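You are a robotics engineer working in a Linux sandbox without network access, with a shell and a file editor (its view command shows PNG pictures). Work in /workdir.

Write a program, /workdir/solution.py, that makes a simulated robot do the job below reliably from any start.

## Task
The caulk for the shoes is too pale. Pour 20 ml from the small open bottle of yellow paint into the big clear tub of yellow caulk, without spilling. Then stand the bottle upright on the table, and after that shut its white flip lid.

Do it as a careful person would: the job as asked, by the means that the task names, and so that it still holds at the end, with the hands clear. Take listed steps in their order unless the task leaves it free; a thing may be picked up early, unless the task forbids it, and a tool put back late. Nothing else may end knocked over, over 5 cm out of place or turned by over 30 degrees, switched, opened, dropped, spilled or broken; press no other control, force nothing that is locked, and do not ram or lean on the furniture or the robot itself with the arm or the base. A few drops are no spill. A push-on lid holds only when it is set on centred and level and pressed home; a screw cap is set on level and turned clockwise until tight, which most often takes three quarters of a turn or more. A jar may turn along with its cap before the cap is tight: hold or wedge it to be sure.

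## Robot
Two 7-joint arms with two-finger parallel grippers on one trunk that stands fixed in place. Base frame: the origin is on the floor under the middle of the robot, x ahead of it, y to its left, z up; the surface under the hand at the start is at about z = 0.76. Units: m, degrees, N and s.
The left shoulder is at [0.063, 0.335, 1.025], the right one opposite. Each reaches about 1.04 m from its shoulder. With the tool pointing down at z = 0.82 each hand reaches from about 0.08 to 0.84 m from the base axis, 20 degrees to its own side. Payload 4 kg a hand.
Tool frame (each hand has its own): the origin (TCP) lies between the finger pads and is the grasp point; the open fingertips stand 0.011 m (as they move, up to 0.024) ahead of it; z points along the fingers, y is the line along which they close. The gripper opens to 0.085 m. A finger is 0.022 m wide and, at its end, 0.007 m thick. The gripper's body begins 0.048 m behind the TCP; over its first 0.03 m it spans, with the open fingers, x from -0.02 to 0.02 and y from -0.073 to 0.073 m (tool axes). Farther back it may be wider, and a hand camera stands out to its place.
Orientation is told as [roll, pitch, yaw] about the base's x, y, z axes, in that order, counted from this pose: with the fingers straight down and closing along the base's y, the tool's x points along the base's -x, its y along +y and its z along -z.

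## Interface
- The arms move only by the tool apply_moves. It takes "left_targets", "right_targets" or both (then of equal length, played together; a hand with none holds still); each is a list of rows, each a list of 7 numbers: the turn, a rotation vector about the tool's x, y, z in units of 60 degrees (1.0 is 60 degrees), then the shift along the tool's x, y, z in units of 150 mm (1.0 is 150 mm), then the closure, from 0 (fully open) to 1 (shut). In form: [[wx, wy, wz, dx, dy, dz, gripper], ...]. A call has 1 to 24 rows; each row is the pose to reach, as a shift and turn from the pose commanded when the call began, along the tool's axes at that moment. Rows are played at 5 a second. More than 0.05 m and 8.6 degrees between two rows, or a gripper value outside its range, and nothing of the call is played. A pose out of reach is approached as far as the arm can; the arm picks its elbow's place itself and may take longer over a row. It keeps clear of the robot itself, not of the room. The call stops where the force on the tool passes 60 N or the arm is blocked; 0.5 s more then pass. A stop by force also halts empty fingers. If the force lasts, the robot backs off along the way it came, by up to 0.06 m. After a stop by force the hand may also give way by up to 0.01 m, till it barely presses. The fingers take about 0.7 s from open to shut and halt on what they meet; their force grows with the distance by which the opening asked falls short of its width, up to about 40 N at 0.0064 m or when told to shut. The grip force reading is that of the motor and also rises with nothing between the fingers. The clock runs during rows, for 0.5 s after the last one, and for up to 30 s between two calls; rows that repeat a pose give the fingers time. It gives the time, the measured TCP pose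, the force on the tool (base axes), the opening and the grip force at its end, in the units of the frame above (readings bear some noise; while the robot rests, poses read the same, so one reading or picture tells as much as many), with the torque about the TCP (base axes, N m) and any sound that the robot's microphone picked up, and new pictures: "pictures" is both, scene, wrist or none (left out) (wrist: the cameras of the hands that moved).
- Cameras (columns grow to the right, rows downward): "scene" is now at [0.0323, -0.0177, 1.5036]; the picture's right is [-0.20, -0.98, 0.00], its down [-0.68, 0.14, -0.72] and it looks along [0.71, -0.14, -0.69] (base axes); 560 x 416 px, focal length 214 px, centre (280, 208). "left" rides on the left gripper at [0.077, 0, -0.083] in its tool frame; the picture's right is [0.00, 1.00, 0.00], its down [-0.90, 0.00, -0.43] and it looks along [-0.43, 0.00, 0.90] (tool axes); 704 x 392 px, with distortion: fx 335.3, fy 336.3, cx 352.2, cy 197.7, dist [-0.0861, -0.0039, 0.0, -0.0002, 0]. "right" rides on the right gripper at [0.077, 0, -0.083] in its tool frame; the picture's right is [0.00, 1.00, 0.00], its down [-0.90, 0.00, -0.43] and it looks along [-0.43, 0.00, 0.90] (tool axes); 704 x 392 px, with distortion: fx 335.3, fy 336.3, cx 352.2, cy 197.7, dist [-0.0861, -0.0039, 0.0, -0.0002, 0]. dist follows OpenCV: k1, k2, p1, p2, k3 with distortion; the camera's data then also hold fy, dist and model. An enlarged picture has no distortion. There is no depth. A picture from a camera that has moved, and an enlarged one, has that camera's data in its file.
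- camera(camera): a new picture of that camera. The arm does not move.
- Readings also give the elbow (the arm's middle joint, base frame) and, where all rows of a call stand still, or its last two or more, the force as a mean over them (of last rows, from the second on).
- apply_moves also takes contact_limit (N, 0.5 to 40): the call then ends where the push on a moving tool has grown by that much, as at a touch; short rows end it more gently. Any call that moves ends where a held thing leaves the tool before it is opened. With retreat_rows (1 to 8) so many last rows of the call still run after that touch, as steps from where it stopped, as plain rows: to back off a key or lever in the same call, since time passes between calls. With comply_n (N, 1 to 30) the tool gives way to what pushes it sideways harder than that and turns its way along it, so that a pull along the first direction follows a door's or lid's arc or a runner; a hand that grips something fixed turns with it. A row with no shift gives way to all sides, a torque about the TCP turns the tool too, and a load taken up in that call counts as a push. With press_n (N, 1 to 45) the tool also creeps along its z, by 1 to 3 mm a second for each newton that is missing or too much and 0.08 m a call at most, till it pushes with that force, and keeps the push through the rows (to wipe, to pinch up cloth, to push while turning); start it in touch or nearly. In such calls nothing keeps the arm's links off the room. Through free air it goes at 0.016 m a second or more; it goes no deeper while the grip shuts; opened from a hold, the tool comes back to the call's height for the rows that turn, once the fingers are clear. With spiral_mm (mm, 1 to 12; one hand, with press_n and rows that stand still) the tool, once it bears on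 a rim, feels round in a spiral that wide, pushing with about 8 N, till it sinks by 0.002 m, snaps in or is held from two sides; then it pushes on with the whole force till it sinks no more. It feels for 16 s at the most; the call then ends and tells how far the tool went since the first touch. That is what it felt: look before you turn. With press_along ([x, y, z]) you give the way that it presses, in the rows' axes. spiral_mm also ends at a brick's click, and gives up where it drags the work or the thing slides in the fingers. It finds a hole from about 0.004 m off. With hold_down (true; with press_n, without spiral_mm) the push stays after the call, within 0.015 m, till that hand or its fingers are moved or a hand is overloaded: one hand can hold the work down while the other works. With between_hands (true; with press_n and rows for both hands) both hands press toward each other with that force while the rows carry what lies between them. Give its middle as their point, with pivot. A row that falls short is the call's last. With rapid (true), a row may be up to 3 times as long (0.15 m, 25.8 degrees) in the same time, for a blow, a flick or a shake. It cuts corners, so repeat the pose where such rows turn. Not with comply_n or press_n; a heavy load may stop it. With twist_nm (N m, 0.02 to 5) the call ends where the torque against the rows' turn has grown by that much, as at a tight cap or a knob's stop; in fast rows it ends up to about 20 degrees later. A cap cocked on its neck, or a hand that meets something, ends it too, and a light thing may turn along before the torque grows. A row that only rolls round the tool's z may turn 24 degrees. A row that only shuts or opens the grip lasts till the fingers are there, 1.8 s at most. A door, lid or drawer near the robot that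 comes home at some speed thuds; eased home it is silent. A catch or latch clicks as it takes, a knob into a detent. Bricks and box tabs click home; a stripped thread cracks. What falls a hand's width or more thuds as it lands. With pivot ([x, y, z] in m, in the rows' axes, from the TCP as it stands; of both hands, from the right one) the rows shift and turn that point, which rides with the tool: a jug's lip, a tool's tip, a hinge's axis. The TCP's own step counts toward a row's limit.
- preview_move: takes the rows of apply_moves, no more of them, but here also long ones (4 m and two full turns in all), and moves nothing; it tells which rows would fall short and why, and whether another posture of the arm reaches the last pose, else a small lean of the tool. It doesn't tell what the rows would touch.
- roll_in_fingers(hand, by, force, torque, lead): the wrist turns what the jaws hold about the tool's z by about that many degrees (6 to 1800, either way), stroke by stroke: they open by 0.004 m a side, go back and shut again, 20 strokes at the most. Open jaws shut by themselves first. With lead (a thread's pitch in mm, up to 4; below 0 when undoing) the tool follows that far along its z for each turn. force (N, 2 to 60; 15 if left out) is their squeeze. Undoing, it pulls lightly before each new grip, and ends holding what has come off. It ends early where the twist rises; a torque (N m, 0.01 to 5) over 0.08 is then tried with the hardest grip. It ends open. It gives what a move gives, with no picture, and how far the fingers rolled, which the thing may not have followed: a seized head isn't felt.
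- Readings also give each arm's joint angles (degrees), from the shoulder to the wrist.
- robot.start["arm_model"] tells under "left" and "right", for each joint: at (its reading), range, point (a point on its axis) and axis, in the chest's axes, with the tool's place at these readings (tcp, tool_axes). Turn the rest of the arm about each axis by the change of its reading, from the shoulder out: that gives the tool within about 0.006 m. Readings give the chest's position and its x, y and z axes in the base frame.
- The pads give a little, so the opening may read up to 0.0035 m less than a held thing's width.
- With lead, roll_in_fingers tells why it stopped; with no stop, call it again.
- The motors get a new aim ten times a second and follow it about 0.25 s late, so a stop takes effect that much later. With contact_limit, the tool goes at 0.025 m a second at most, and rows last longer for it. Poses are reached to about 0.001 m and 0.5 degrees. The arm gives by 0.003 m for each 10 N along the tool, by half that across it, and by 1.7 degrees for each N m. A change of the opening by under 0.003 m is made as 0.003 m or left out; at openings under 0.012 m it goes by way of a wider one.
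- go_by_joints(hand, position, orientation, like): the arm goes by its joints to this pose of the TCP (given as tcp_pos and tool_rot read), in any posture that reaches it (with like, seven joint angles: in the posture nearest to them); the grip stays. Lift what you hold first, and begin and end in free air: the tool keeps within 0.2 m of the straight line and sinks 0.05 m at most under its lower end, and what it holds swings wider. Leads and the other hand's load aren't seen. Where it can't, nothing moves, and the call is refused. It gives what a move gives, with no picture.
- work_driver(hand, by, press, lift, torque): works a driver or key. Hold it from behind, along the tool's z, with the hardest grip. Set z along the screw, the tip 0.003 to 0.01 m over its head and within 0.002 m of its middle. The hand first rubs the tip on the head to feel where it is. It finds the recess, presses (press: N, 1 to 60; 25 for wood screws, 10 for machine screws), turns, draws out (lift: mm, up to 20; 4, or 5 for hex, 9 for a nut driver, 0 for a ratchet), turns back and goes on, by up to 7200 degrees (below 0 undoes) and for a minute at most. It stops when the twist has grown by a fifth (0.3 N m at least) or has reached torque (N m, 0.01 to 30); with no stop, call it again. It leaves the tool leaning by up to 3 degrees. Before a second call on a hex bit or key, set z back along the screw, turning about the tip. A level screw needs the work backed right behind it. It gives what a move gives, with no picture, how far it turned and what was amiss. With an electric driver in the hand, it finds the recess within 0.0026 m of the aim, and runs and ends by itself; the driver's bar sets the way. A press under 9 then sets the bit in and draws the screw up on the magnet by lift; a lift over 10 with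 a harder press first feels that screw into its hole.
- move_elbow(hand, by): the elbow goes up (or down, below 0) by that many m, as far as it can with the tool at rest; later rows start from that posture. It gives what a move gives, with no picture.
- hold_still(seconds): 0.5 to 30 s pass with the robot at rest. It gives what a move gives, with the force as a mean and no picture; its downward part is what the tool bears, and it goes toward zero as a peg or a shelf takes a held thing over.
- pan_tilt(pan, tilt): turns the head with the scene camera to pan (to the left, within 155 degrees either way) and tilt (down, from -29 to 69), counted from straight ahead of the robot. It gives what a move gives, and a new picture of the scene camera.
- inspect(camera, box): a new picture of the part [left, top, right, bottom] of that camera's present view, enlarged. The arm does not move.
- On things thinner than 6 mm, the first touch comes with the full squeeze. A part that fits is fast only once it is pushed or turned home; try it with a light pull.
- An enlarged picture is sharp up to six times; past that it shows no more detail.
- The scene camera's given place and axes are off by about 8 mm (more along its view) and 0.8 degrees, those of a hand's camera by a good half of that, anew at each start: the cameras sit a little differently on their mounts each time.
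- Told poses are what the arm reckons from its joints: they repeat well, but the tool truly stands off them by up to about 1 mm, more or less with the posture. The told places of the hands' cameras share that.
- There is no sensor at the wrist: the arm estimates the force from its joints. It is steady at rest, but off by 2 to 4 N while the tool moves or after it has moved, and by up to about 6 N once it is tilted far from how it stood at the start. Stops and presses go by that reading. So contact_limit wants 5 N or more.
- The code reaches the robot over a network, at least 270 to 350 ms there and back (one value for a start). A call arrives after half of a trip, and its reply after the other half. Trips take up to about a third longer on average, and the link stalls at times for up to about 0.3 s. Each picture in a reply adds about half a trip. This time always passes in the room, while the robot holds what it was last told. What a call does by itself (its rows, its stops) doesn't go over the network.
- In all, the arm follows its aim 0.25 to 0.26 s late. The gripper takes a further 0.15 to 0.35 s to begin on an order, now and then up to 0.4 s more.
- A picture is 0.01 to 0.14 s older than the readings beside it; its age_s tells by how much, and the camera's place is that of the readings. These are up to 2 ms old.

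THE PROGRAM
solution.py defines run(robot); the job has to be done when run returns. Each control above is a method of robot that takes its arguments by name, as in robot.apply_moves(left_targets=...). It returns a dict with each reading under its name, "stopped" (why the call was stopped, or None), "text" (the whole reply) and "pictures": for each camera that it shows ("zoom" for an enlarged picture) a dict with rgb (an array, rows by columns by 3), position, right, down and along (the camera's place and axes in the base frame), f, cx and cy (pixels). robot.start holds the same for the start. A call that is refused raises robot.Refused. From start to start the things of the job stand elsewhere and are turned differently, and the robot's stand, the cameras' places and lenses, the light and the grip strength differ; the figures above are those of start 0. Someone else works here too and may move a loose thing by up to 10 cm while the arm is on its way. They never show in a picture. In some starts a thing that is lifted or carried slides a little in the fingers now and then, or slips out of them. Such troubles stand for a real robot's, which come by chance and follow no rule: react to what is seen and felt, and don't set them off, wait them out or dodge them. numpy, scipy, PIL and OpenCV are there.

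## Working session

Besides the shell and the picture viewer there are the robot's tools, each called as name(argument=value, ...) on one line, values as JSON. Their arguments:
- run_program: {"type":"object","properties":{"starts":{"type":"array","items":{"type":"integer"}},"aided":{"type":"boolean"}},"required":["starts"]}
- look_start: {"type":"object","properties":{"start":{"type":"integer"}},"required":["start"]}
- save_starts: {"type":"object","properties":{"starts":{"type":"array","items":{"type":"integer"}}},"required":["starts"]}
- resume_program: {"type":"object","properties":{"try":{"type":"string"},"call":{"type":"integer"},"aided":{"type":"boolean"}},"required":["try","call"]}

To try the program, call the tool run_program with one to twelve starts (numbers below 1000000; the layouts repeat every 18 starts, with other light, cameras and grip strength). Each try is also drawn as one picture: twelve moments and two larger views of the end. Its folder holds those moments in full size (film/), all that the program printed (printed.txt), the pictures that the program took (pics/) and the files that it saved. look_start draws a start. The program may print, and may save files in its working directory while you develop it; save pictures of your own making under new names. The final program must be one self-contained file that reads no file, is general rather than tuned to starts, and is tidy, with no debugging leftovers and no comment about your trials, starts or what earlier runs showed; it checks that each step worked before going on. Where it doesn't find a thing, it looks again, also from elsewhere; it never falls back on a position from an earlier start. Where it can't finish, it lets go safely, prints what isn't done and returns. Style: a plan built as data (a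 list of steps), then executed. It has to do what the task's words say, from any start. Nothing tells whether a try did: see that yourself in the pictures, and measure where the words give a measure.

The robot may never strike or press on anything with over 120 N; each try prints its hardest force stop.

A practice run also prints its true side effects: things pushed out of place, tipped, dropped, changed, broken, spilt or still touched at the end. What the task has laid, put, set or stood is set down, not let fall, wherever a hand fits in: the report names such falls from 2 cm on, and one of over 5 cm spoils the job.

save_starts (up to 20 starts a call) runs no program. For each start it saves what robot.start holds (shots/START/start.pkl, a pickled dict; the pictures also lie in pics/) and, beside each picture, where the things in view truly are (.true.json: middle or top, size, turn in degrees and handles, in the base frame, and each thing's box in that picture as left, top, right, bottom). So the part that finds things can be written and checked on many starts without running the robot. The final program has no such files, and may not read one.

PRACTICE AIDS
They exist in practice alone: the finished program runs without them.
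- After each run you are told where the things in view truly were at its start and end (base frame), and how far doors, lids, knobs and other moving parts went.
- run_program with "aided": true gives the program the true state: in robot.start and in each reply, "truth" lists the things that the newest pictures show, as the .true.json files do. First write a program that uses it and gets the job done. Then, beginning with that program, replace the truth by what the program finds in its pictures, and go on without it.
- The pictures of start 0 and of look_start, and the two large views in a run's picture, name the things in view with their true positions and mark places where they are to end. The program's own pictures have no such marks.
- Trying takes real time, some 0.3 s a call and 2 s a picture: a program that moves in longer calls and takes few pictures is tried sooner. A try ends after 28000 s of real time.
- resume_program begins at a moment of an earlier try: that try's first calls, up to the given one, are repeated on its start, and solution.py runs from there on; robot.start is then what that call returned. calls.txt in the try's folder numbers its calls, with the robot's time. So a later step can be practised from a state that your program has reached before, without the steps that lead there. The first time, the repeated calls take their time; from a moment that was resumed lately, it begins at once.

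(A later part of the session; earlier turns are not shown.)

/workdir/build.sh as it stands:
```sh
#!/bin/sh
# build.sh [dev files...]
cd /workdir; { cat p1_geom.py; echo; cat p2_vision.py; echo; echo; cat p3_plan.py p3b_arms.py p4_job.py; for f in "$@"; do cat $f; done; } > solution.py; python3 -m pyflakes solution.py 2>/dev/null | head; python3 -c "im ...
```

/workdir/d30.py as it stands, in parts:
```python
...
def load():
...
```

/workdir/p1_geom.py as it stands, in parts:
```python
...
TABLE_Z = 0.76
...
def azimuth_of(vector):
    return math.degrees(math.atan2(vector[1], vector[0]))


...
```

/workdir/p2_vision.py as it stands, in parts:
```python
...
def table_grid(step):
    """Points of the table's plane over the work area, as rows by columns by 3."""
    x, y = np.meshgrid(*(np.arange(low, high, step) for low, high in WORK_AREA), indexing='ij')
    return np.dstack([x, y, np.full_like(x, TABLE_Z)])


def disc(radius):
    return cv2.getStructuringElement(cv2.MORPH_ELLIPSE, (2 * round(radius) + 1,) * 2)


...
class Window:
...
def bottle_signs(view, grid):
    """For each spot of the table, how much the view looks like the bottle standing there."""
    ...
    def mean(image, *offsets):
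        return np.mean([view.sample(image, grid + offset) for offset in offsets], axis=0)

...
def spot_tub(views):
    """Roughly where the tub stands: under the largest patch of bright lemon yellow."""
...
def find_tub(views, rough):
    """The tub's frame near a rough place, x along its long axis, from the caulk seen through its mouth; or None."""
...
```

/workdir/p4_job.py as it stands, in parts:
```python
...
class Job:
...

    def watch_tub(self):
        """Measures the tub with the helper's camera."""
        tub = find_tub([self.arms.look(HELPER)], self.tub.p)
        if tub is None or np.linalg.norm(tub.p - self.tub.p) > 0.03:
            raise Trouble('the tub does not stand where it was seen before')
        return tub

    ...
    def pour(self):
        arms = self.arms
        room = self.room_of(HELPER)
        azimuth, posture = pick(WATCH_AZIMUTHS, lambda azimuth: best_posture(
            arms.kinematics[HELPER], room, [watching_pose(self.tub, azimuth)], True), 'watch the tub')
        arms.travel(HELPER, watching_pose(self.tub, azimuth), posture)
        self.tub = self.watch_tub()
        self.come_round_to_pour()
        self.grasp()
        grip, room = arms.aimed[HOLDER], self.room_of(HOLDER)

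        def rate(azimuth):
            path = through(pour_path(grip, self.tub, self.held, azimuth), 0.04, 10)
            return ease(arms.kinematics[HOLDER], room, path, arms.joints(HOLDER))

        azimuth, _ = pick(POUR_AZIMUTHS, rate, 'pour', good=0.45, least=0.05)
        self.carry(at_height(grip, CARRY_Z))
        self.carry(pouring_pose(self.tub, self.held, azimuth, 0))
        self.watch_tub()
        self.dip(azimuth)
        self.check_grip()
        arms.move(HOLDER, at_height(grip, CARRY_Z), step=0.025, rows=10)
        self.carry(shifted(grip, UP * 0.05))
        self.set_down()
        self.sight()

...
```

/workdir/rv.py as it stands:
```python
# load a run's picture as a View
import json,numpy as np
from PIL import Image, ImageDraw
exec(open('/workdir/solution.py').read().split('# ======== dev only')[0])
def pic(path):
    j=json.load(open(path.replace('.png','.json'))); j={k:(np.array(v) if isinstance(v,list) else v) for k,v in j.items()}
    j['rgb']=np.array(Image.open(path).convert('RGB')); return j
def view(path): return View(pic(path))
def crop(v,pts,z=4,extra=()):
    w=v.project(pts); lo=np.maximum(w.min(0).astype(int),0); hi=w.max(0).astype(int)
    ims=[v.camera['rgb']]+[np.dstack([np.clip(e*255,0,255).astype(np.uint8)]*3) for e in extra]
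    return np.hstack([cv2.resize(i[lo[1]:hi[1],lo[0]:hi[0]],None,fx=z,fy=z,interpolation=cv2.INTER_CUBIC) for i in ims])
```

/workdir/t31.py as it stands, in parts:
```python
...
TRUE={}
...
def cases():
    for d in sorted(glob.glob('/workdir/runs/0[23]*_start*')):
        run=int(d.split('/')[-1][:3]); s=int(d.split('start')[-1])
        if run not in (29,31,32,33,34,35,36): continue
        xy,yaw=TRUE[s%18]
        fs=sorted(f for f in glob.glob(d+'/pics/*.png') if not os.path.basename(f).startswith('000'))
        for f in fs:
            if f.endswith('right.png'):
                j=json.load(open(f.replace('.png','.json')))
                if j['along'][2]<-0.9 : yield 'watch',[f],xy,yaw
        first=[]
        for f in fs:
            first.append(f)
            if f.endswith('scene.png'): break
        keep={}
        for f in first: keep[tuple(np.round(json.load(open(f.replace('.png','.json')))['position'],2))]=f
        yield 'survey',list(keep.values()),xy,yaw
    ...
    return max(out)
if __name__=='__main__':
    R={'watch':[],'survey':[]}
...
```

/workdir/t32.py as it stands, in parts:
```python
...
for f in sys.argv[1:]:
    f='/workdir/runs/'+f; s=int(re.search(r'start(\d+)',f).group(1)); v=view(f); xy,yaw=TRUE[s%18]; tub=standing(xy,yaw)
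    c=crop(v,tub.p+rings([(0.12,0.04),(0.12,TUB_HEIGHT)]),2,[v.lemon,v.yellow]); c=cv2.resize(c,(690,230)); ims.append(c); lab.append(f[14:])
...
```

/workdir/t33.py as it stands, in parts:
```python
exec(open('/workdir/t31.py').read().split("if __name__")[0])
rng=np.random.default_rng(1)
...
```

run_program(starts=[7200,7219,7238,7257,7276,7295,7314,7333,7352,7371,7390,7409], aided=false)

```text
start 7200: the program ran to its end; ended at 591 s after 438 calls; force stops 0; side effects: none; picture: runs/035_start7200/film.png
truly, at the start (base frame, m): paint bottle middle [0.724, 0.074, 0.811], turned 16.0 degrees; ice cream tub middle [0.473, -0.16, 0.828], turned 104.0 degrees; craft table top [0.76, -0.025, 0.76], turned -90.0 degrees; flip lid middle [0.717, 0.099, 0.872], turned to 128.0 degrees (shut 0.0, open 150.0); plastic spatula middle [0.67, -0.233, 0.764], turned 27.0 degrees
truly, at the end (base frame, m): paint bottle middle [0.531, 0.086, 0.811], turned 131.0 degrees; ice cream tub middle [0.473, -0.16, 0.828], turned 104.0 degrees; craft table top [0.76, -0.025, 0.76], turned -90.0 degrees; flip lid middle [0.532, 0.086, 0.865], turned to -0.0 degrees (shut 0.0, open 150.0); gun trigger middle [0.693, 0.315, 0.779], turned to -0.0 degrees (shut 0.0, open 42.0); caulking gun middle [0.751, 0.285, 0.782], turned -43.0 degrees; plunger rod middle [0.712, 0.373, 0.789], slid to 0.1072 (shut 0.0, open 0.2); release tab middle [0.693, 0.389, 0.789], turned to -0.0 degrees (shut 0.0, open 10.0); half-used caulk cartridge middle [0.834, 0.255, 0.788], turned -43.0 degrees
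truly, parts that move: flip lid turns from 0 (shut) to 150 (open) degrees: 128 at the start, -0 to 128.6 on the way, -0 at the end; shoe strap turns from -58 (shut) to 70 (open) degrees: -58 at the start, -58 to -58 on the way, -58 at the end; release tab turns from 0 (shut) to 10 (open) degrees: -0 at the start, -0 to -0 on the way, -0 at the end; plunger rod slides from 0 (shut) to 200 (open) mm: 107.2 at the start, 107.2 to 107.2 on the way, 107.2 at the end; gun trigger turns from 0 (shut) to 42 (open) degrees: -0 at the start, -0 to -0 on the way, -0 at the end
Poured 20.2 ml, by weight.
The bottle stands upright with its lid shut.

start 7219: the program ran to its end; ended at 557 s after 332 calls; force stops 0; side effects: none; picture: runs/035_start7219/film.png
truly, at the start (base frame, m): paint bottle middle [0.788, -0.046, 0.811], turned 114.0 degrees; ice cream tub middle [0.461, -0.156, 0.828], turned 22.0 degrees; craft table top [0.76, -0.075, 0.76], turned -90.0 degrees
truly, at the end (base frame, m): paint bottle middle [0.535, 0.077, 0.811], turned 131.0 degrees; ice cream tub middle [0.461, -0.156, 0.828], turned 22.0 degrees; craft table top [0.76, -0.075, 0.76], turned -90.0 degrees; flip lid middle [0.535, 0.077, 0.865], turned to -0.0 degrees (shut 0.0, open 150.0); gun trigger middle [0.693, 0.265, 0.779], turned to -0.0 degrees (shut 0.0, open 42.0); caulking gun middle [0.751, 0.235, 0.782], turned -43.0 degrees; release tab middle [0.693, 0.339, 0.789], turned to -0.0 degrees (shut 0.0, open 10.0); plunger rod middle [0.712, 0.323, 0.789], slid to 0.1072 (shut 0.0, open 0.2); half-used caulk cartridge middle [0.834, 0.205, 0.788], turned -44.0 degrees
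truly, parts that move: shoe strap turns from -58 (shut) to 70 (open) degrees: -58 at the start, -58 to -58 on the way, -58 at the end; flip lid turns from 0 (shut) to 150 (open) degrees: 128 at the start, -0 to 128.8 on the way, -0 at the end; release tab turns from 0 (shut) to 10 (open) degrees: -0 at the start, -0 to -0 on the way, -0 at the end; plunger rod slides from 0 (shut) to 200 (open) mm: 107.2 at the start, 107.2 to 107.2 on the way, 107.2 at the end; gun trigger turns from 0 (shut) to 42 (open) degrees: -0 at the start, -0 to -0 on the way, -0 at the end
Poured 19.7 ml, by weight.
The bottle stands upright with its lid shut.

start 7238: the program ran to its end; ended at 541 s after 334 calls; force stops 0; side effects: none; picture: runs/035_start7238/film.png
truly, at the start (base frame, m): paint bottle middle [0.813, -0.089, 0.811], turned 132.0 degrees; ice cream tub middle [0.454, -0.108, 0.828], turned -139.0 degrees; craft table top [0.71, -0.075, 0.76], turned -90.0 degrees; flip lid middle [0.794, -0.107, 0.872], turned to 128.0 degrees (shut 0.0, open 150.0)
truly, at the end (base frame, m): paint bottle middle [0.551, 0.088, 0.811], turned 133.0 degrees; ice cream tub middle [0.454, -0.108, 0.828], turned -139.0 degrees; craft table top [0.71, -0.075, 0.76], turned -90.0 degrees; flip lid middle [0.552, 0.088, 0.865], turned to -0.0 degrees (shut 0.0, open 150.0); gun trigger middle [0.643, 0.265, 0.779], turned to -0.0 degrees (shut 0.0, open 42.0); caulking gun middle [0.701, 0.235, 0.782], turned -43.0 degrees; plunger rod middle [0.662, 0.323, 0.789], slid to 0.1072 (shut 0.0, open 0.2); release tab middle [0.643, 0.339, 0.789], turned to -0.0 degrees (shut 0.0, open 10.0); half-used caulk cartridge middle [0.784, 0.205, 0.788], turned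 -44.0 degrees
truly, parts that move: flip lid turns from 0 (shut) to 150 (open) degrees: 128 at the start, -0 to 128.9 on the way, -0 at the end; shoe strap turns from -58 (shut) to 70 (open) degrees: -58 at the start, -58 to -58 on the way, -58 at the end; release tab turns from 0 (shut) to 10 (open) degrees: -0 at the start, -0 to -0 on the way, -0 at the end; plunger rod slides from 0 (shut) to 200 (open) mm: 107.2 at the start, 107.2 to 107.2 on the way, 107.2 at the end; gun trigger turns from 0 (shut) to 42 (open) degrees: -0 at the start, -0 to -0 on the way, -0 at the end; shoe strap turns from -58 (shut) to 70 (open) degrees: -58 at the start, -58 to -58 on the way, -58 at the end; shoe strap turns from -58 (shut) to 70 (open) degrees: -58 at the start, -58 to -58 on the way, -58 at the end
Poured 20.1 ml, by weight.
The bottle stands upright with its lid shut.

start 7257: the program ran to its end; ended at 658 s after 408 calls; force stops 0; side effects: none; picture: runs/035_start7257/film.png
truly, at the start (base frame, m): paint bottle middle [0.744, 0.016, 0.811], turned 69.0 degrees; ice cream tub middle [0.575, -0.001, 0.828], turned 172.0 degrees; craft table top [0.71, -0.025, 0.76], turned -90.0 degrees; flip lid middle [0.72, 0.025, 0.872], turned to 128.0 degrees (shut 0.0, open 150.0); plastic spatula middle [0.62, -0.233, 0.764], turned 27.0 degrees
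truly, at the end (base frame, m): paint bottle middle [0.542, 0.184, 0.811], turned 133.0 degrees; ice cream tub middle [0.575, -0.001, 0.828], turned 172.0 degrees; craft table top [0.71, -0.025, 0.76], turned -90.0 degrees; flip lid middle [0.542, 0.185, 0.865], turned to -0.0 degrees (shut 0.0, open 150.0); gun trigger middle [0.643, 0.315, 0.779], turned to -0.0 degrees (shut 0.0, open 42.0); caulking gun middle [0.701, 0.285, 0.782], turned -43.0 degrees; release tab middle [0.643, 0.389, 0.789], turned to -0.0 degrees (shut 0.0, open 10.0); plunger rod middle [0.662, 0.373, 0.789], slid to 0.1072 (shut 0.0, open 0.2); half-used caulk cartridge middle [0.784, 0.255, 0.788], turned -44.0 degrees
truly, parts that move: flip lid turns from 0 (shut) to 150 (open) degrees: 128 at the start, -0 to 128.9 on the way, -0 at the end; shoe strap turns from -58 (shut) to 70 (open) degrees: -58 at the start, -58 to -58 on the way, -58 at the end; release tab turns from 0 (shut) to 10 (open) degrees: -0 at the start, -0 to -0 on the way, -0 at the end; plunger rod slides from 0 (shut) to 200 (open) mm: 107.2 at the start, 107.2 to 107.2 on the way, 107.2 at the end; gun trigger turns from 0 (shut) to 42 (open) degrees: -0 at the start, -0 to -0 on the way, -0 at the end
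Poured 20.6 ml, by weight.
The bottle stands upright with its lid shut.

start 7276: the program ran to its end; ended at 514 s after 311 calls; force stops 0; side effects: none; picture: runs/035_start7276/film.png
truly, at the start (base frame, m): paint bottle middle [0.761, -0.04, 0.811], turned 155.0 degrees; ice cream tub middle [0.559, -0.031, 0.828], turned -144.0 degrees; craft table top [0.71, -0.025, 0.76], turned -90.0 degrees; gun trigger middle [0.643, 0.315, 0.779], turned to -0.0 degrees (shut 0.0, open 42.0)
truly, at the end (base frame, m): paint bottle middle [0.533, 0.139, 0.811], turned 132.0 degrees; ice cream tub middle [0.559, -0.031, 0.828], turned -144.0 degrees; craft table top [0.71, -0.025, 0.76], turned -90.0 degrees; flip lid middle [0.533, 0.139, 0.865], turned to -0.0 degrees (shut 0.0, open 150.0); gun trigger middle [0.643, 0.315, 0.779], turned to -0.0 degrees (shut 0.0, open 42.0); caulking gun middle [0.701, 0.285, 0.782], turned -43.0 degrees; plunger rod middle [0.662, 0.373, 0.789], slid to 0.1072 (shut 0.0, open 0.2); release tab middle [0.643, 0.389, 0.789], turned to -0.0 degrees (shut 0.0, open 10.0); half-used caulk cartridge middle [0.784, 0.255, 0.788], turned -44.0 degrees
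truly, parts that move: gun trigger turns from 0 (shut) to 42 (open) degrees: -0 at the start, -0 to -0 on the way, -0 at the end; shoe strap turns from -58 (shut) to 70 (open) degrees: -58 at the start, -58 to -58 on the way, -58 at the end; flip lid turns from 0 (shut) to 150 (open) degrees: 128 at the start, -0 to 128.5 on the way, -0 at the end; release tab turns from 0 (shut) to 10 (open) degrees: -0 at the start, -0 to -0 on the way, -0 at the end; plunger rod slides from 0 (shut) to 200 (open) mm: 107.2 at the start, 107.2 to 107.2 on the way, 107.2 at the end; shoe strap turns from -58 (shut) to 70 (open) degrees: -58 at the start, -58 to -58 on the way, -58 at the end; shoe strap turns from -58 (shut) to 70 (open) degrees: -58 at the start, -58 to -58 on the way, -58 at the end
Poured 20.4 ml, by weight.
The bottle stands upright with its lid shut.

start 7295: the program ran to its end; ended at 565 s after 399 calls; force stops 0; side effects: none; picture: runs/035_start7295/film.png
truly, at the start (base frame, m): paint bottle middle [0.64, 0.039, 0.811], turned 84.0 degrees; ice cream tub middle [0.49, -0.019, 0.828], turned -154.0 degrees; craft table top [0.71, -0.025, 0.76], turned -90.0 degrees; flip lid middle [0.614, 0.042, 0.872], turned to 128.0 degrees (shut 0.0, open 150.0)
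truly, at the end (base frame, m): paint bottle middle [0.549, 0.166, 0.811], turned 133.0 degrees; ice cream tub middle [0.49, -0.019, 0.828], turned -154.0 degrees; craft table top [0.71, -0.025, 0.76], turned -90.0 degrees; flip lid middle [0.549, 0.166, 0.865], turned to -0.0 degrees (shut 0.0, open 150.0); gun trigger middle [0.643, 0.315, 0.779], turned to -0.0 degrees (shut 0.0, open 42.0); caulking gun middle [0.701, 0.285, 0.782], turned -43.0 degrees; plunger rod middle [0.662, 0.373, 0.789], slid to 0.1072 (shut 0.0, open 0.2); release tab middle [0.643, 0.389, 0.789], turned to -0.0 degrees (shut 0.0, open 10.0); half-used caulk cartridge middle [0.784, 0.255, 0.788], turned -43.0 degrees
truly, parts that move: flip lid turns from 0 (shut) to 150 (open) degrees: 128 at the start, -0 to 128.8 on the way, -0 at the end; shoe strap turns from -58 (shut) to 70 (open) degrees: -58 at the start, -58 to -58 on the way, -58 at the end; release tab turns from 0 (shut) to 10 (open) degrees: -0 at the start, -0 to -0 on the way, -0 at the end; plunger rod slides from 0 (shut) to 200 (open) mm: 107.2 at the start, 107.2 to 107.2 on the way, 107.2 at the end; gun trigger turns from 0 (shut) to 42 (open) degrees: -0 at the start, -0 to -0 on the way, -0 at the end
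Poured 19.6 ml, by weight.
The bottle stands upright with its lid shut.

start 7314: the program ran to its end; ended at 468 s after 293 calls; force stops 0; side effects: none; picture: runs/035_start7314/film.png
truly, at the start (base frame, m): paint bottle middle [0.663, 0.087, 0.811], turned 170.0 degrees; ice cream tub middle [0.353, 0.021, 0.828], turned -12.0 degrees; craft table top [0.71, -0.025, 0.76], turned -90.0 degrees; flip lid middle [0.659, 0.061, 0.872], turned to 128.0 degrees (shut 0.0, open 150.0); plastic spatula middle [0.62, -0.233, 0.764], turned 27.0 degrees; shoe strap middle [0.795, -0.196, 0.892], turned to -58.0 degrees (shut -58.0, open 70.0)
truly, at the end (base frame, m): paint bottle middle [0.638, 0.056, 0.811], turned 178.0 degrees; ice cream tub middle [0.353, 0.021, 0.828], turned -12.0 degrees; craft table top [0.71, -0.025, 0.76], turned -90.0 degrees; flip lid middle [0.638, 0.056, 0.865], turned to -0.0 degrees (shut 0.0, open 150.0); caulked platform shoe middle [0.791, -0.187, 0.866], turned -66.0 degrees; gun trigger middle [0.643, 0.315, 0.779], turned to -0.0 degrees (shut 0.0, open 42.0); caulking gun middle [0.701, 0.285, 0.782], turned -43.0 degrees; half-used caulk cartridge middle [0.784, 0.255, 0.788], turned -44.0 degrees; plastic spatula middle [0.62, -0.233, 0.764], turned 27.0 degrees; plunger rod middle [0.662, 0.373, 0.789], slid to 0.1072 (shut 0.0, open 0.2); release tab middle [0.643, 0.389, 0.789], turned to -0.0 degrees (shut 0.0, open 10.0); clear square lid middle [0.86, 0.08, 0.763], turned -68.0 degrees; jar cap middle [0.967, -0.002, 0.825], turned -88.0 degrees; plastic spoon middle [0.883, 0.125, 0.766], turned -20.0 degrees; square bead jar middle [0.967, -0.002, 0.794], turned -88.0 degrees
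truly, parts that move: flip lid turns from 0 (shut) to 150 (open) degrees: 128 at the start, -0 to 128.7 on the way, -0 at the end; shoe strap turns from -58 (shut) to 70 (open) degrees: -58 at the start, -58 to -58 on the way, -58 at the end; release tab turns from 0 (shut) to 10 (open) degrees: -0 at the start, -0 to -0 on the way, -0 at the end; plunger rod slides from 0 (shut) to 200 (open) mm: 107.2 at the start, 107.2 to 107.2 on the way, 107.2 at the end; gun trigger turns from 0 (shut) to 42 (open) degrees: -0 at the start, -0 to -0 on the way, -0 at the end
Poured 20.5 ml, by weight.
The bottle stands upright with its lid shut.

start 7333: the program ran to its end; ended at 509 s after 376 calls; force stops 0; side effects: none; picture: runs/035_start7333/film.png
truly, at the start (base frame, m): paint bottle middle [0.54, -0.005, 0.811], turned -177.0 degrees; ice cream tub middle [0.345, 0.027, 0.828], turned -3.0 degrees; craft table top [0.66, -0.075, 0.76], turned -90.0 degrees; flip lid middle [0.542, -0.031, 0.872], turned to 128.0 degrees (shut 0.0, open 150.0); gun trigger middle [0.593, 0.265, 0.779], turned to -0.0 degrees (shut 0.0, open 42.0); shoe strap middle [0.745, -0.246, 0.892], turned to -58.0 degrees (shut -58.0, open 70.0); caulking gun middle [0.651, 0.235, 0.782], turned -43.0 degrees; release tab middle [0.593, 0.339, 0.789], turned to -0.0 degrees (shut 0.0, open 10.0); plunger rod middle [0.612, 0.323, 0.789], slid to 0.1072 (shut 0.0, open 0.2); plastic spatula middle [0.57, -0.283, 0.764], turned 27.0 degrees
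truly, at the end (base frame, m): paint bottle middle [0.565, 0.091, 0.811], turned 179.0 degrees; ice cream tub middle [0.345, 0.027, 0.828], turned -3.0 degrees; craft table top [0.66, -0.075, 0.76], turned -90.0 degrees; flip lid middle [0.565, 0.092, 0.865], turned to -0.0 degrees (shut 0.0, open 150.0); gun trigger middle [0.593, 0.265, 0.779], turned to -0.0 degrees (shut 0.0, open 42.0); caulking gun middle [0.651, 0.235, 0.782], turned -43.0 degrees; plunger rod middle [0.612, 0.323, 0.789], slid to 0.1072 (shut 0.0, open 0.2); release tab middle [0.593, 0.339, 0.789], turned to -0.0 degrees (shut 0.0, open 10.0); half-used caulk cartridge middle [0.734, 0.205, 0.788], turned -44.0 degrees; caulked platform shoe middle [0.741, -0.237, 0.866], turned -66.0 degrees; clear square lid middle [0.81, 0.03, 0.763], turned -68.0 degrees; plastic spatula middle [0.57, -0.283, 0.764], turned 27.0 degrees; plastic spoon middle [0.833, 0.075, 0.766], turned -20.0 degrees; jar cap middle [0.917, -0.052, 0.825], turned -88.0 degrees
truly, parts that move: flip lid turns from 0 (shut) to 150 (open) degrees: 128 at the start, -0 to 128.6 on the way, -0 at the end; gun trigger turns from 0 (shut) to 42 (open) degrees: -0 at the start, -0 to -0 on the way, -0 at the end; shoe strap turns from -58 (shut) to 70 (open) degrees: -58 at the start, -58 to -58 on the way, -58 at the end; release tab turns from 0 (shut) to 10 (open) degrees: -0 at the start, -0 to -0 on the way, -0 at the end; plunger rod slides from 0 (shut) to 200 (open) mm: 107.2 at the start, 107.2 to 107.2 on the way, 107.2 at the end
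Could not pour 20 ml into the tub yet: the bottle slid in the fingers.
Poured 20.3 ml, by weight.
The bottle stands upright with its lid shut.

start 7352: the program ran to its end; ended at 514 s after 322 calls; force stops 0; side effects: none; picture: runs/035_start7352/film.png
truly, at the start (base frame, m): paint bottle middle [0.729, -0.025, 0.811], turned -125.0 degrees; ice cream tub middle [0.56, -0.055, 0.828], turned 104.0 degrees; craft table top [0.71, -0.025, 0.76], turned -90.0 degrees; flip lid middle [0.75, -0.04, 0.872], turned to 128.0 degrees (shut 0.0, open 150.0); plastic spatula middle [0.62, -0.233, 0.764], turned 27.0 degrees
truly, at the end (base frame, m): paint bottle middle [0.528, 0.133, 0.811], turned 131.0 degrees; ice cream tub middle [0.56, -0.055, 0.828], turned 104.0 degrees; craft table top [0.71, -0.025, 0.76], turned -90.0 degrees; flip lid middle [0.528, 0.134, 0.865], turned to -0.0 degrees (shut 0.0, open 150.0); gun trigger middle [0.643, 0.315, 0.779], turned to -0.0 degrees (shut 0.0, open 42.0); caulking gun middle [0.701, 0.285, 0.782], turned -43.0 degrees; plunger rod middle [0.662, 0.373, 0.789], slid to 0.1072 (shut 0.0, open 0.2); release tab middle [0.643, 0.389, 0.789], turned to -0.0 degrees (shut 0.0, open 10.0); half-used caulk cartridge middle [0.784, 0.255, 0.788], turned -43.0 degrees
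truly, parts that move: flip lid turns from 0 (shut) to 150 (open) degrees: 128 at the start, -0 to 128.7 on the way, -0 at the end; shoe strap turns from -58 (shut) to 70 (open) degrees: -58 at the start, -58 to -58 on the way, -58 at the end; release tab turns from 0 (shut) to 10 (open) degrees: -0 at the start, -0 to -0 on the way, -0 at the end; plunger rod slides from 0 (shut) to 200 (open) mm: 107.2 at the start, 107.2 to 107.2 on the way, 107.2 at the end; gun trigger turns from 0 (shut) to 42 (open) degrees: -0 at the start, -0 to -0 on the way, -0 at the end; shoe strap turns from -58 (shut) to 70 (open) degrees: -58 at the start, -58 to -58 on the way, -58 at the end; shoe strap turns from -58 (shut) to 70 (open) degrees: -58 at the start, -58 to -58 on the way, -58 at the end
Poured 19.3 ml, by weight.
The bottle stands upright with its lid shut.

start 7371: the program ran to its end; ended at 588 s after 364 calls; force stops 0; side effects: none; picture: runs/035_start7371/film.png
truly, at the start (base frame, m): paint bottle middle [0.627, -0.084, 0.811], turned -6.0 degrees; ice cream tub middle [0.361, -0.121, 0.828], turned 126.0 degrees; craft table top [0.71, -0.125, 0.76], turned -90.0 degrees; flip lid middle [0.63, -0.058, 0.872], turned to 128.0 degrees (shut 0.0, open 150.0)
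truly, at the end (base frame, m): paint bottle middle [0.546, 0.09, 0.811], turned 178.0 degrees; ice cream tub middle [0.361, -0.121, 0.828], turned 126.0 degrees; craft table top [0.71, -0.125, 0.76], turned -90.0 degrees; flip lid middle [0.546, 0.09, 0.865], turned to -0.0 degrees (shut 0.0, open 150.0); gun trigger middle [0.643, 0.215, 0.779], turned to -0.0 degrees (shut 0.0, open 42.0); caulking gun middle [0.701, 0.185, 0.782], turned -43.0 degrees; release tab middle [0.643, 0.289, 0.789], turned to -0.0 degrees (shut 0.0, open 10.0); plunger rod middle [0.662, 0.273, 0.789], slid to 0.1072 (shut 0.0, open 0.2); half-used caulk cartridge middle [0.784, 0.155, 0.788], turned -44.0 degrees
truly, parts that move: flip lid turns from 0 (shut) to 150 (open) degrees: 128 at the start, -0 to 128.8 on the way, -0 at the end; shoe strap turns from -58 (shut) to 70 (open) degrees: -58 at the start, -58 to -58 on the way, -58 at the end; release tab turns from 0 (shut) to 10 (open) degrees: -0 at the start, -0 to -0 on the way, -0 at the end; plunger rod slides from 0 (shut) to 200 (open) mm: 107.2 at the start, 107.2 to 107.2 on the way, 107.2 at the end; gun trigger turns from 0 (shut) to 42 (open) degrees: -0 at the start, -0 to -0 on the way, -0 at the end
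Poured 19.2 ml, by weight.
The bottle stands upright with its lid shut.

start 7390: the program ran to its end; ended at 602 s after 396 calls; force stops 0; side effects: none; picture: runs/035_start7390/film.png
truly, at the start (base frame, m): paint bottle middle [0.767, -0.042, 0.811], turned 55.0 degrees; ice cream tub middle [0.322, -0.081, 0.828], turned 46.0 degrees; craft table top [0.66, -0.025, 0.76], turned -90.0 degrees; flip lid middle [0.746, -0.027, 0.872], turned to 128.0 degrees (shut 0.0, open 150.0)
truly, at the end (base frame, m): paint bottle middle [0.534, 0.084, 0.811], turned 132.0 degrees; ice cream tub middle [0.322, -0.081, 0.828], turned 46.0 degrees; craft table top [0.66, -0.025, 0.76], turned -90.0 degrees; flip lid middle [0.534, 0.084, 0.865], turned to -0.0 degrees (shut 0.0, open 150.0); gun trigger middle [0.593, 0.315, 0.779], turned to -0.0 degrees (shut 0.0, open 42.0); caulking gun middle [0.651, 0.285, 0.782], turned -43.0 degrees; half-used caulk cartridge middle [0.734, 0.255, 0.788], turned -44.0 degrees; plunger rod middle [0.612, 0.373, 0.789], slid to 0.1072 (shut 0.0, open 0.2); release tab middle [0.593, 0.389, 0.789], turned to -0.0 degrees (shut 0.0, open 10.0); shoe strap middle [0.745, -0.196, 0.892], turned to -58.0 degrees (shut -58.0, open 70.0); plastic spatula middle [0.57, -0.233, 0.764], turned 27.0 degrees; caulked platform shoe middle [0.741, -0.187, 0.866], turned -66.0 degrees; clear square lid middle [0.81, 0.08, 0.763], turned -68.0 degrees
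truly, parts that move: flip lid turns from 0 (shut) to 150 (open) degrees: 128 at the start, -0 to 128.9 on the way, -0 at the end; shoe strap turns from -58 (shut) to 70 (open) degrees: -58 at the start, -58 to -58 on the way, -58 at the end; plunger rod slides from 0 (shut) to 200 (open) mm: 107.2 at the start, 107.2 to 107.2 on the way, 107.2 at the end; release tab turns from 0 (shut) to 10 (open) degrees: -0 at the start, -0 to -0 on the way, -0 at the end; gun trigger turns from 0 (shut) to 42 (open) degrees: -0 at the start, -0 to -0 on the way, -0 at the end; shoe strap turns from -58 (shut) to 70 (open) degrees: -58 at the start, -58 to -58 on the way, -58 at the end; shoe strap turns from -58 (shut) to 70 (open) degrees: -58 at the start, -58 to -58 on the way, -58 at the end
Poured 19.6 ml, by weight.
The bottle stands upright with its lid shut.

start 7409: the program ran to its end; ended at 560 s after 337 calls; force stops 0; side effects: none; picture: runs/035_start7409/film.png
truly, at the start (base frame, m): paint bottle middle [0.763, 0.01, 0.811], turned 39.0 degrees; ice cream tub middle [0.449, -0.146, 0.828], turned -180.0 degrees; craft table top [0.76, -0.075, 0.76], turned -90.0 degrees; flip lid middle [0.747, 0.03, 0.872], turned to 128.0 degrees (shut 0.0, open 150.0)
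truly, at the end (base frame, m): paint bottle middle [0.512, 0.082, 0.811], turned 131.0 degrees; ice cream tub middle [0.449, -0.146, 0.828], turned -180.0 degrees; craft table top [0.76, -0.075, 0.76], turned -90.0 degrees; flip lid middle [0.513, 0.083, 0.865], turned to -0.0 degrees (shut 0.0, open 150.0); gun trigger middle [0.693, 0.265, 0.779], turned to -0.0 degrees (shut 0.0, open 42.0); caulking gun middle [0.751, 0.235, 0.782], turned -43.0 degrees; release tab middle [0.693, 0.339, 0.789], turned to -0.0 degrees (shut 0.0, open 10.0); plunger rod middle [0.712, 0.323, 0.789], slid to 0.1072 (shut 0.0, open 0.2); half-used caulk cartridge middle [0.834, 0.205, 0.788], turned -44.0 degrees
truly, parts that move: flip lid turns from 0 (shut) to 150 (open) degrees: 128 at the start, -0 to 128.5 on the way, -0 at the end; shoe strap turns from -58 (shut) to 70 (open) degrees: -58 at the start, -58 to -58 on the way, -58 at the end; release tab turns from 0 (shut) to 10 (open) degrees: -0 at the start, -0 to -0 on the way, -0 at the end; plunger rod slides from 0 (shut) to 200 (open) mm: 107.2 at the start, 107.2 to 107.2 on the way, 107.2 at the end; gun trigger turns from 0 (shut) to 42 (open) degrees: -0 at the start, -0 to -0 on the way, -0 at the end
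Could not pour 20 ml into the tub yet: the tub does not stand where it was seen before.
Could not pour 20 ml into the tub yet: the tub does not stand where it was seen before.
Could not pour 20 ml into the tub yet: the tub does not stand where it was seen before.
Poured 19.3 ml, by weight.
The bottle stands upright with its lid shut.
```

```bash
cd /workdir; cat > t34.py <<'E'
exec(open('/workdir/t31.py').read().split("if __name__")[0])
d=sys.argv[1]; s=int(re.search(r'start(\d+)',d).group(1)); xy,yaw=TRUE[s%18]; print(xy,yaw)
fs=sorted(f for f in glob.glob(d+'/pics/*.png') if not os.path.basename(f).startswith('000'))
for k,f in enumerate(fs):
    j=json.load(open(f.replace('.png','.json')))
    if f.endswith('scene.png'):
        keep={}
        for g in fs[:k+1][::-1]:
            keep.setdefault(tuple(np.round(json.load(open(g.replace('.png','.json')))['position'],2)),[]).append(g)
            if g.endswith('right.png') : break
        gs=[min(v,key=lambda g:(pic(g)['rgb'].max(axis=2)>=251).mean()) for v in keep.values()]
        vs=[view(g) for g in gs]; r=spot_tub(vs); t=find_tub(vs,r); print('survey',[os.path.basename(g) for g in gs],r.round(3),t and ((t.p[:2]-xy).round(3),round(azimuth_of(t.R[:,0]))))
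    elif f.endswith('right.png') and j['along'][2]<-0.9:
        v=view(f); t=find_tub([v],np.array([*xy,TABLE_Z])); print('  watch',os.path.basename(f),t and ((t.p[:2]-xy).round(3),round(azimuth_of(t.R[:,0]))),(v.camera['rgb'].max(axis=2)>=251).mean().round(2))
E
python3 t34.py runs/035_start7409
```

```text
[ 0.449 -0.146] -180.0
survey ['012_scene.png', '011_left.png', '006_left.png', '003_right.png'] [ 0.46  -0.148  0.76 ] (array([ 0.015, -0.009]), -4)
  watch 167_right.png (array([-0.01 ,  0.012]), -6) 0.31
  watch 168_right.png (array([-0.011,  0.011]), -6) 0.0
survey ['182_scene.png', '181_left.png', '178_left.png', '175_right.png'] [ 0.46  -0.148  0.76 ] (array([ 0.014, -0.009]), -4)
  watch 184_right.png (array([-0.01 ,  0.011]), -5) 0.0
survey ['198_scene.png', '196_left.png', '191_left.png', '189_right.png'] [ 0.46  -0.148  0.76 ] (array([ 0.014, -0.008]), -5)
  watch 200_right.png (array([-0.011,  0.011]), -5) 0.0
survey ['214_scene.png', '213_left.png', '207_left.png', '205_right.png'] [ 0.46  -0.148  0.76 ] (array([ 0.012, -0.008]), -6)
  watch 216_right.png (array([-0.01 ,  0.011]), -5) 0.0
  watch 254_right.png (array([-0.01 ,  0.011]), -5) 0.0
```

```bash
cd /workdir && cat > t35.py <<'E'
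exec(open('/workdir/t31.py').read().split("if __name__")[0])
import collections
D=collections.defaultdict(lambda:{'watch':[],'survey':[]})
for kind,fs,xy,yaw in cases():
    if kind=='watch' and (pic(fs[0])['rgb'].max(axis=2)>=251).mean()>0.4: continue
    vs=[view(f) for f in fs]; t=find_tub(vs, spot_tub(vs) if kind=='survey' else np.array([*xy,TABLE_Z]))
    D[fs[0].split('/')[3]][kind].append(t.p[:2]-xy if t else np.array([9,9]))
a=[];b=[];W=[];S=[]
for k,d in D.items():
    if not d['watch']: continue
    a.append(1000*np.linalg.norm(d['watch'][0]-d['survey'][0])); b.append(1000*max(np.linalg.norm(w-d['watch'][0]) for w in d['watch'])); W.append(d['watch'][0]); S.append(d['survey'][0])
print(len(a),'survey-watch',np.sort(a).round()[-8:],'watch-watch',np.sort(b).round()[-8:])
W,S=1000*np.array(W),1000*np.array(S)
for n,x in (('watch',W),('survey',S),('mean',(W+S)/2)): print(n,x.mean(0).round(1),x.std(0).round(1),np.linalg.norm(x,axis=1).max().round(1))
E
python3 t35.py
```

```text
64 survey-watch [18. 19. 21. 23. 25. 26. 28. 32.] watch-watch [3. 3. 3. 3. 3. 3. 3. 3.]
watch [-0.   5.5] [4.7 4.2] 16.8
survey [ 5.3 -1.8] [5.9 5.1] 19.8
mean [2.7 1.9] [3.4 3.3] 11.8
```

```bash
cd /workdir && python3 - <<'E'
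def sub(fn, pairs):
    s=open(fn).read()
    for a,b in pairs:
        assert s.count(a)==1,(fn,a,s.count(a))
        s=s.replace(a,b)
    open(fn,'w').write(s)
sub('p4_job.py',[
('''    def watch_tub(self):
        """Measures the tub with the helper's camera."""
''','''    def watch_tub(self, leeway):
        """Measures the tub with the helper's camera; it has to stand within `leeway` of its last place."""
'''),
("np.linalg.norm(tub.p - self.tub.p) > 0.03:","np.linalg.norm(tub.p - self.tub.p) > leeway:"),
("self.tub = self.watch_tub()","self.tub = self.watch_tub(0.06)"),
("        self.watch_tub()\n","        self.watch_tub(0.015)\n"),
])
E
./build.sh
cat > t36.py <<'E'
exec(open('/workdir/t31.py').read().split("if __name__")[0])
B={}
for l in range(18):
    for f in glob.glob(f'/workdir/shots/{l}/pics/*.true.json'):
        j=json.load(open(f)); j=j if isinstance(j,list) else j.get('things',j)
        for t in j:
            if t['name']=='paint bottle': B[l]=np.array(t['centre'][:2])
out=[]
for kind,fs,xy,yaw in cases():
    if kind!='survey': continue
    s=int(re.search(r'start(\d+)',fs[0]).group(1)); vs=[view(f) for f in fs]
    grid=table_grid(0.004); signs=[bottle_signs(v,grid) for v in vs]
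    votes=sum(cv2.dilate(g,disc(0.014/0.004))+0.3*g for g in signs)
    d=np.linalg.norm(grid[...,:2]-B[s%18],axis=2); best=np.unravel_index(votes.argmax(),votes.shape)
    out.append((round(float(votes[d<0.03].max()),2),round(float(votes[d>0.08].max()),2),round(1000*d[best]),s))
print(len(out),'weakest',sorted(out)[:5],'strongest rival',sorted(out,key=lambda o:o[1]-o[0])[-3:],'worst error',sorted(out,key=lambda o:o[2])[-4:])
E
python3 t36.py; grep -h "grip t" runs/*/log.txt | awk '{print $NF}' | sort -n | head -5 | tr '\n' ' '; echo; grep -h "pick" runs/031_*/log.txt runs/034_*/log.txt runs/030_*/log.txt | sed -E 's/ +pick ([a-z ]+) .*ease ([-0-9.]+).*/\2 \1/' | sort -n | head -12 | tr '\n' ';'; echo; for d in runs/03[235]_start*; do grep -c hold_still $d/calls.txt; done | sort -n | tr '\n' ' '
```

```text
66 weakest [(2.62, 0.88, 6, 75), (3.41, 0.45, 1, 7295), (3.5, 0.48, 3, 95), (3.51, 0.41, 2, 82), (3.51, 0.42, 4, 7257)] strongest rival [(3.41, 0.45, 1, 7295), (3.51, 0.58, 0, 201), (2.62, 0.88, 6, 75)] worst error [(4.54, 0.41, 11, 20), (4.25, 0.44, 11, 104), (3.95, 0.39, 11, 206), (4.74, 0.53, 12, 211)]
0.0295 0.0299 0.0299 0.0299 0.0299 
0.23 steady the bottle;0.26 steady the bottle;0.28 steady the bottle;0.28 swing the lid;0.29 steady the bottle;0.30 carry the bottle to a clear spot;0.30 work on the bottle;0.31 carry the bottle to a clear spot;0.31 carry the bottle to a clear spot;0.31 carry the bottle to a clear spot;0.31 work on the bottle;0.32 work on the bottle;
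66 66 66 66 66 66 66 66 66 67 82 82 82 82 82 82 82 82 82 82 82 82 82 82 82 82 82 83 98 98 98 98 98 98 98 98 
```

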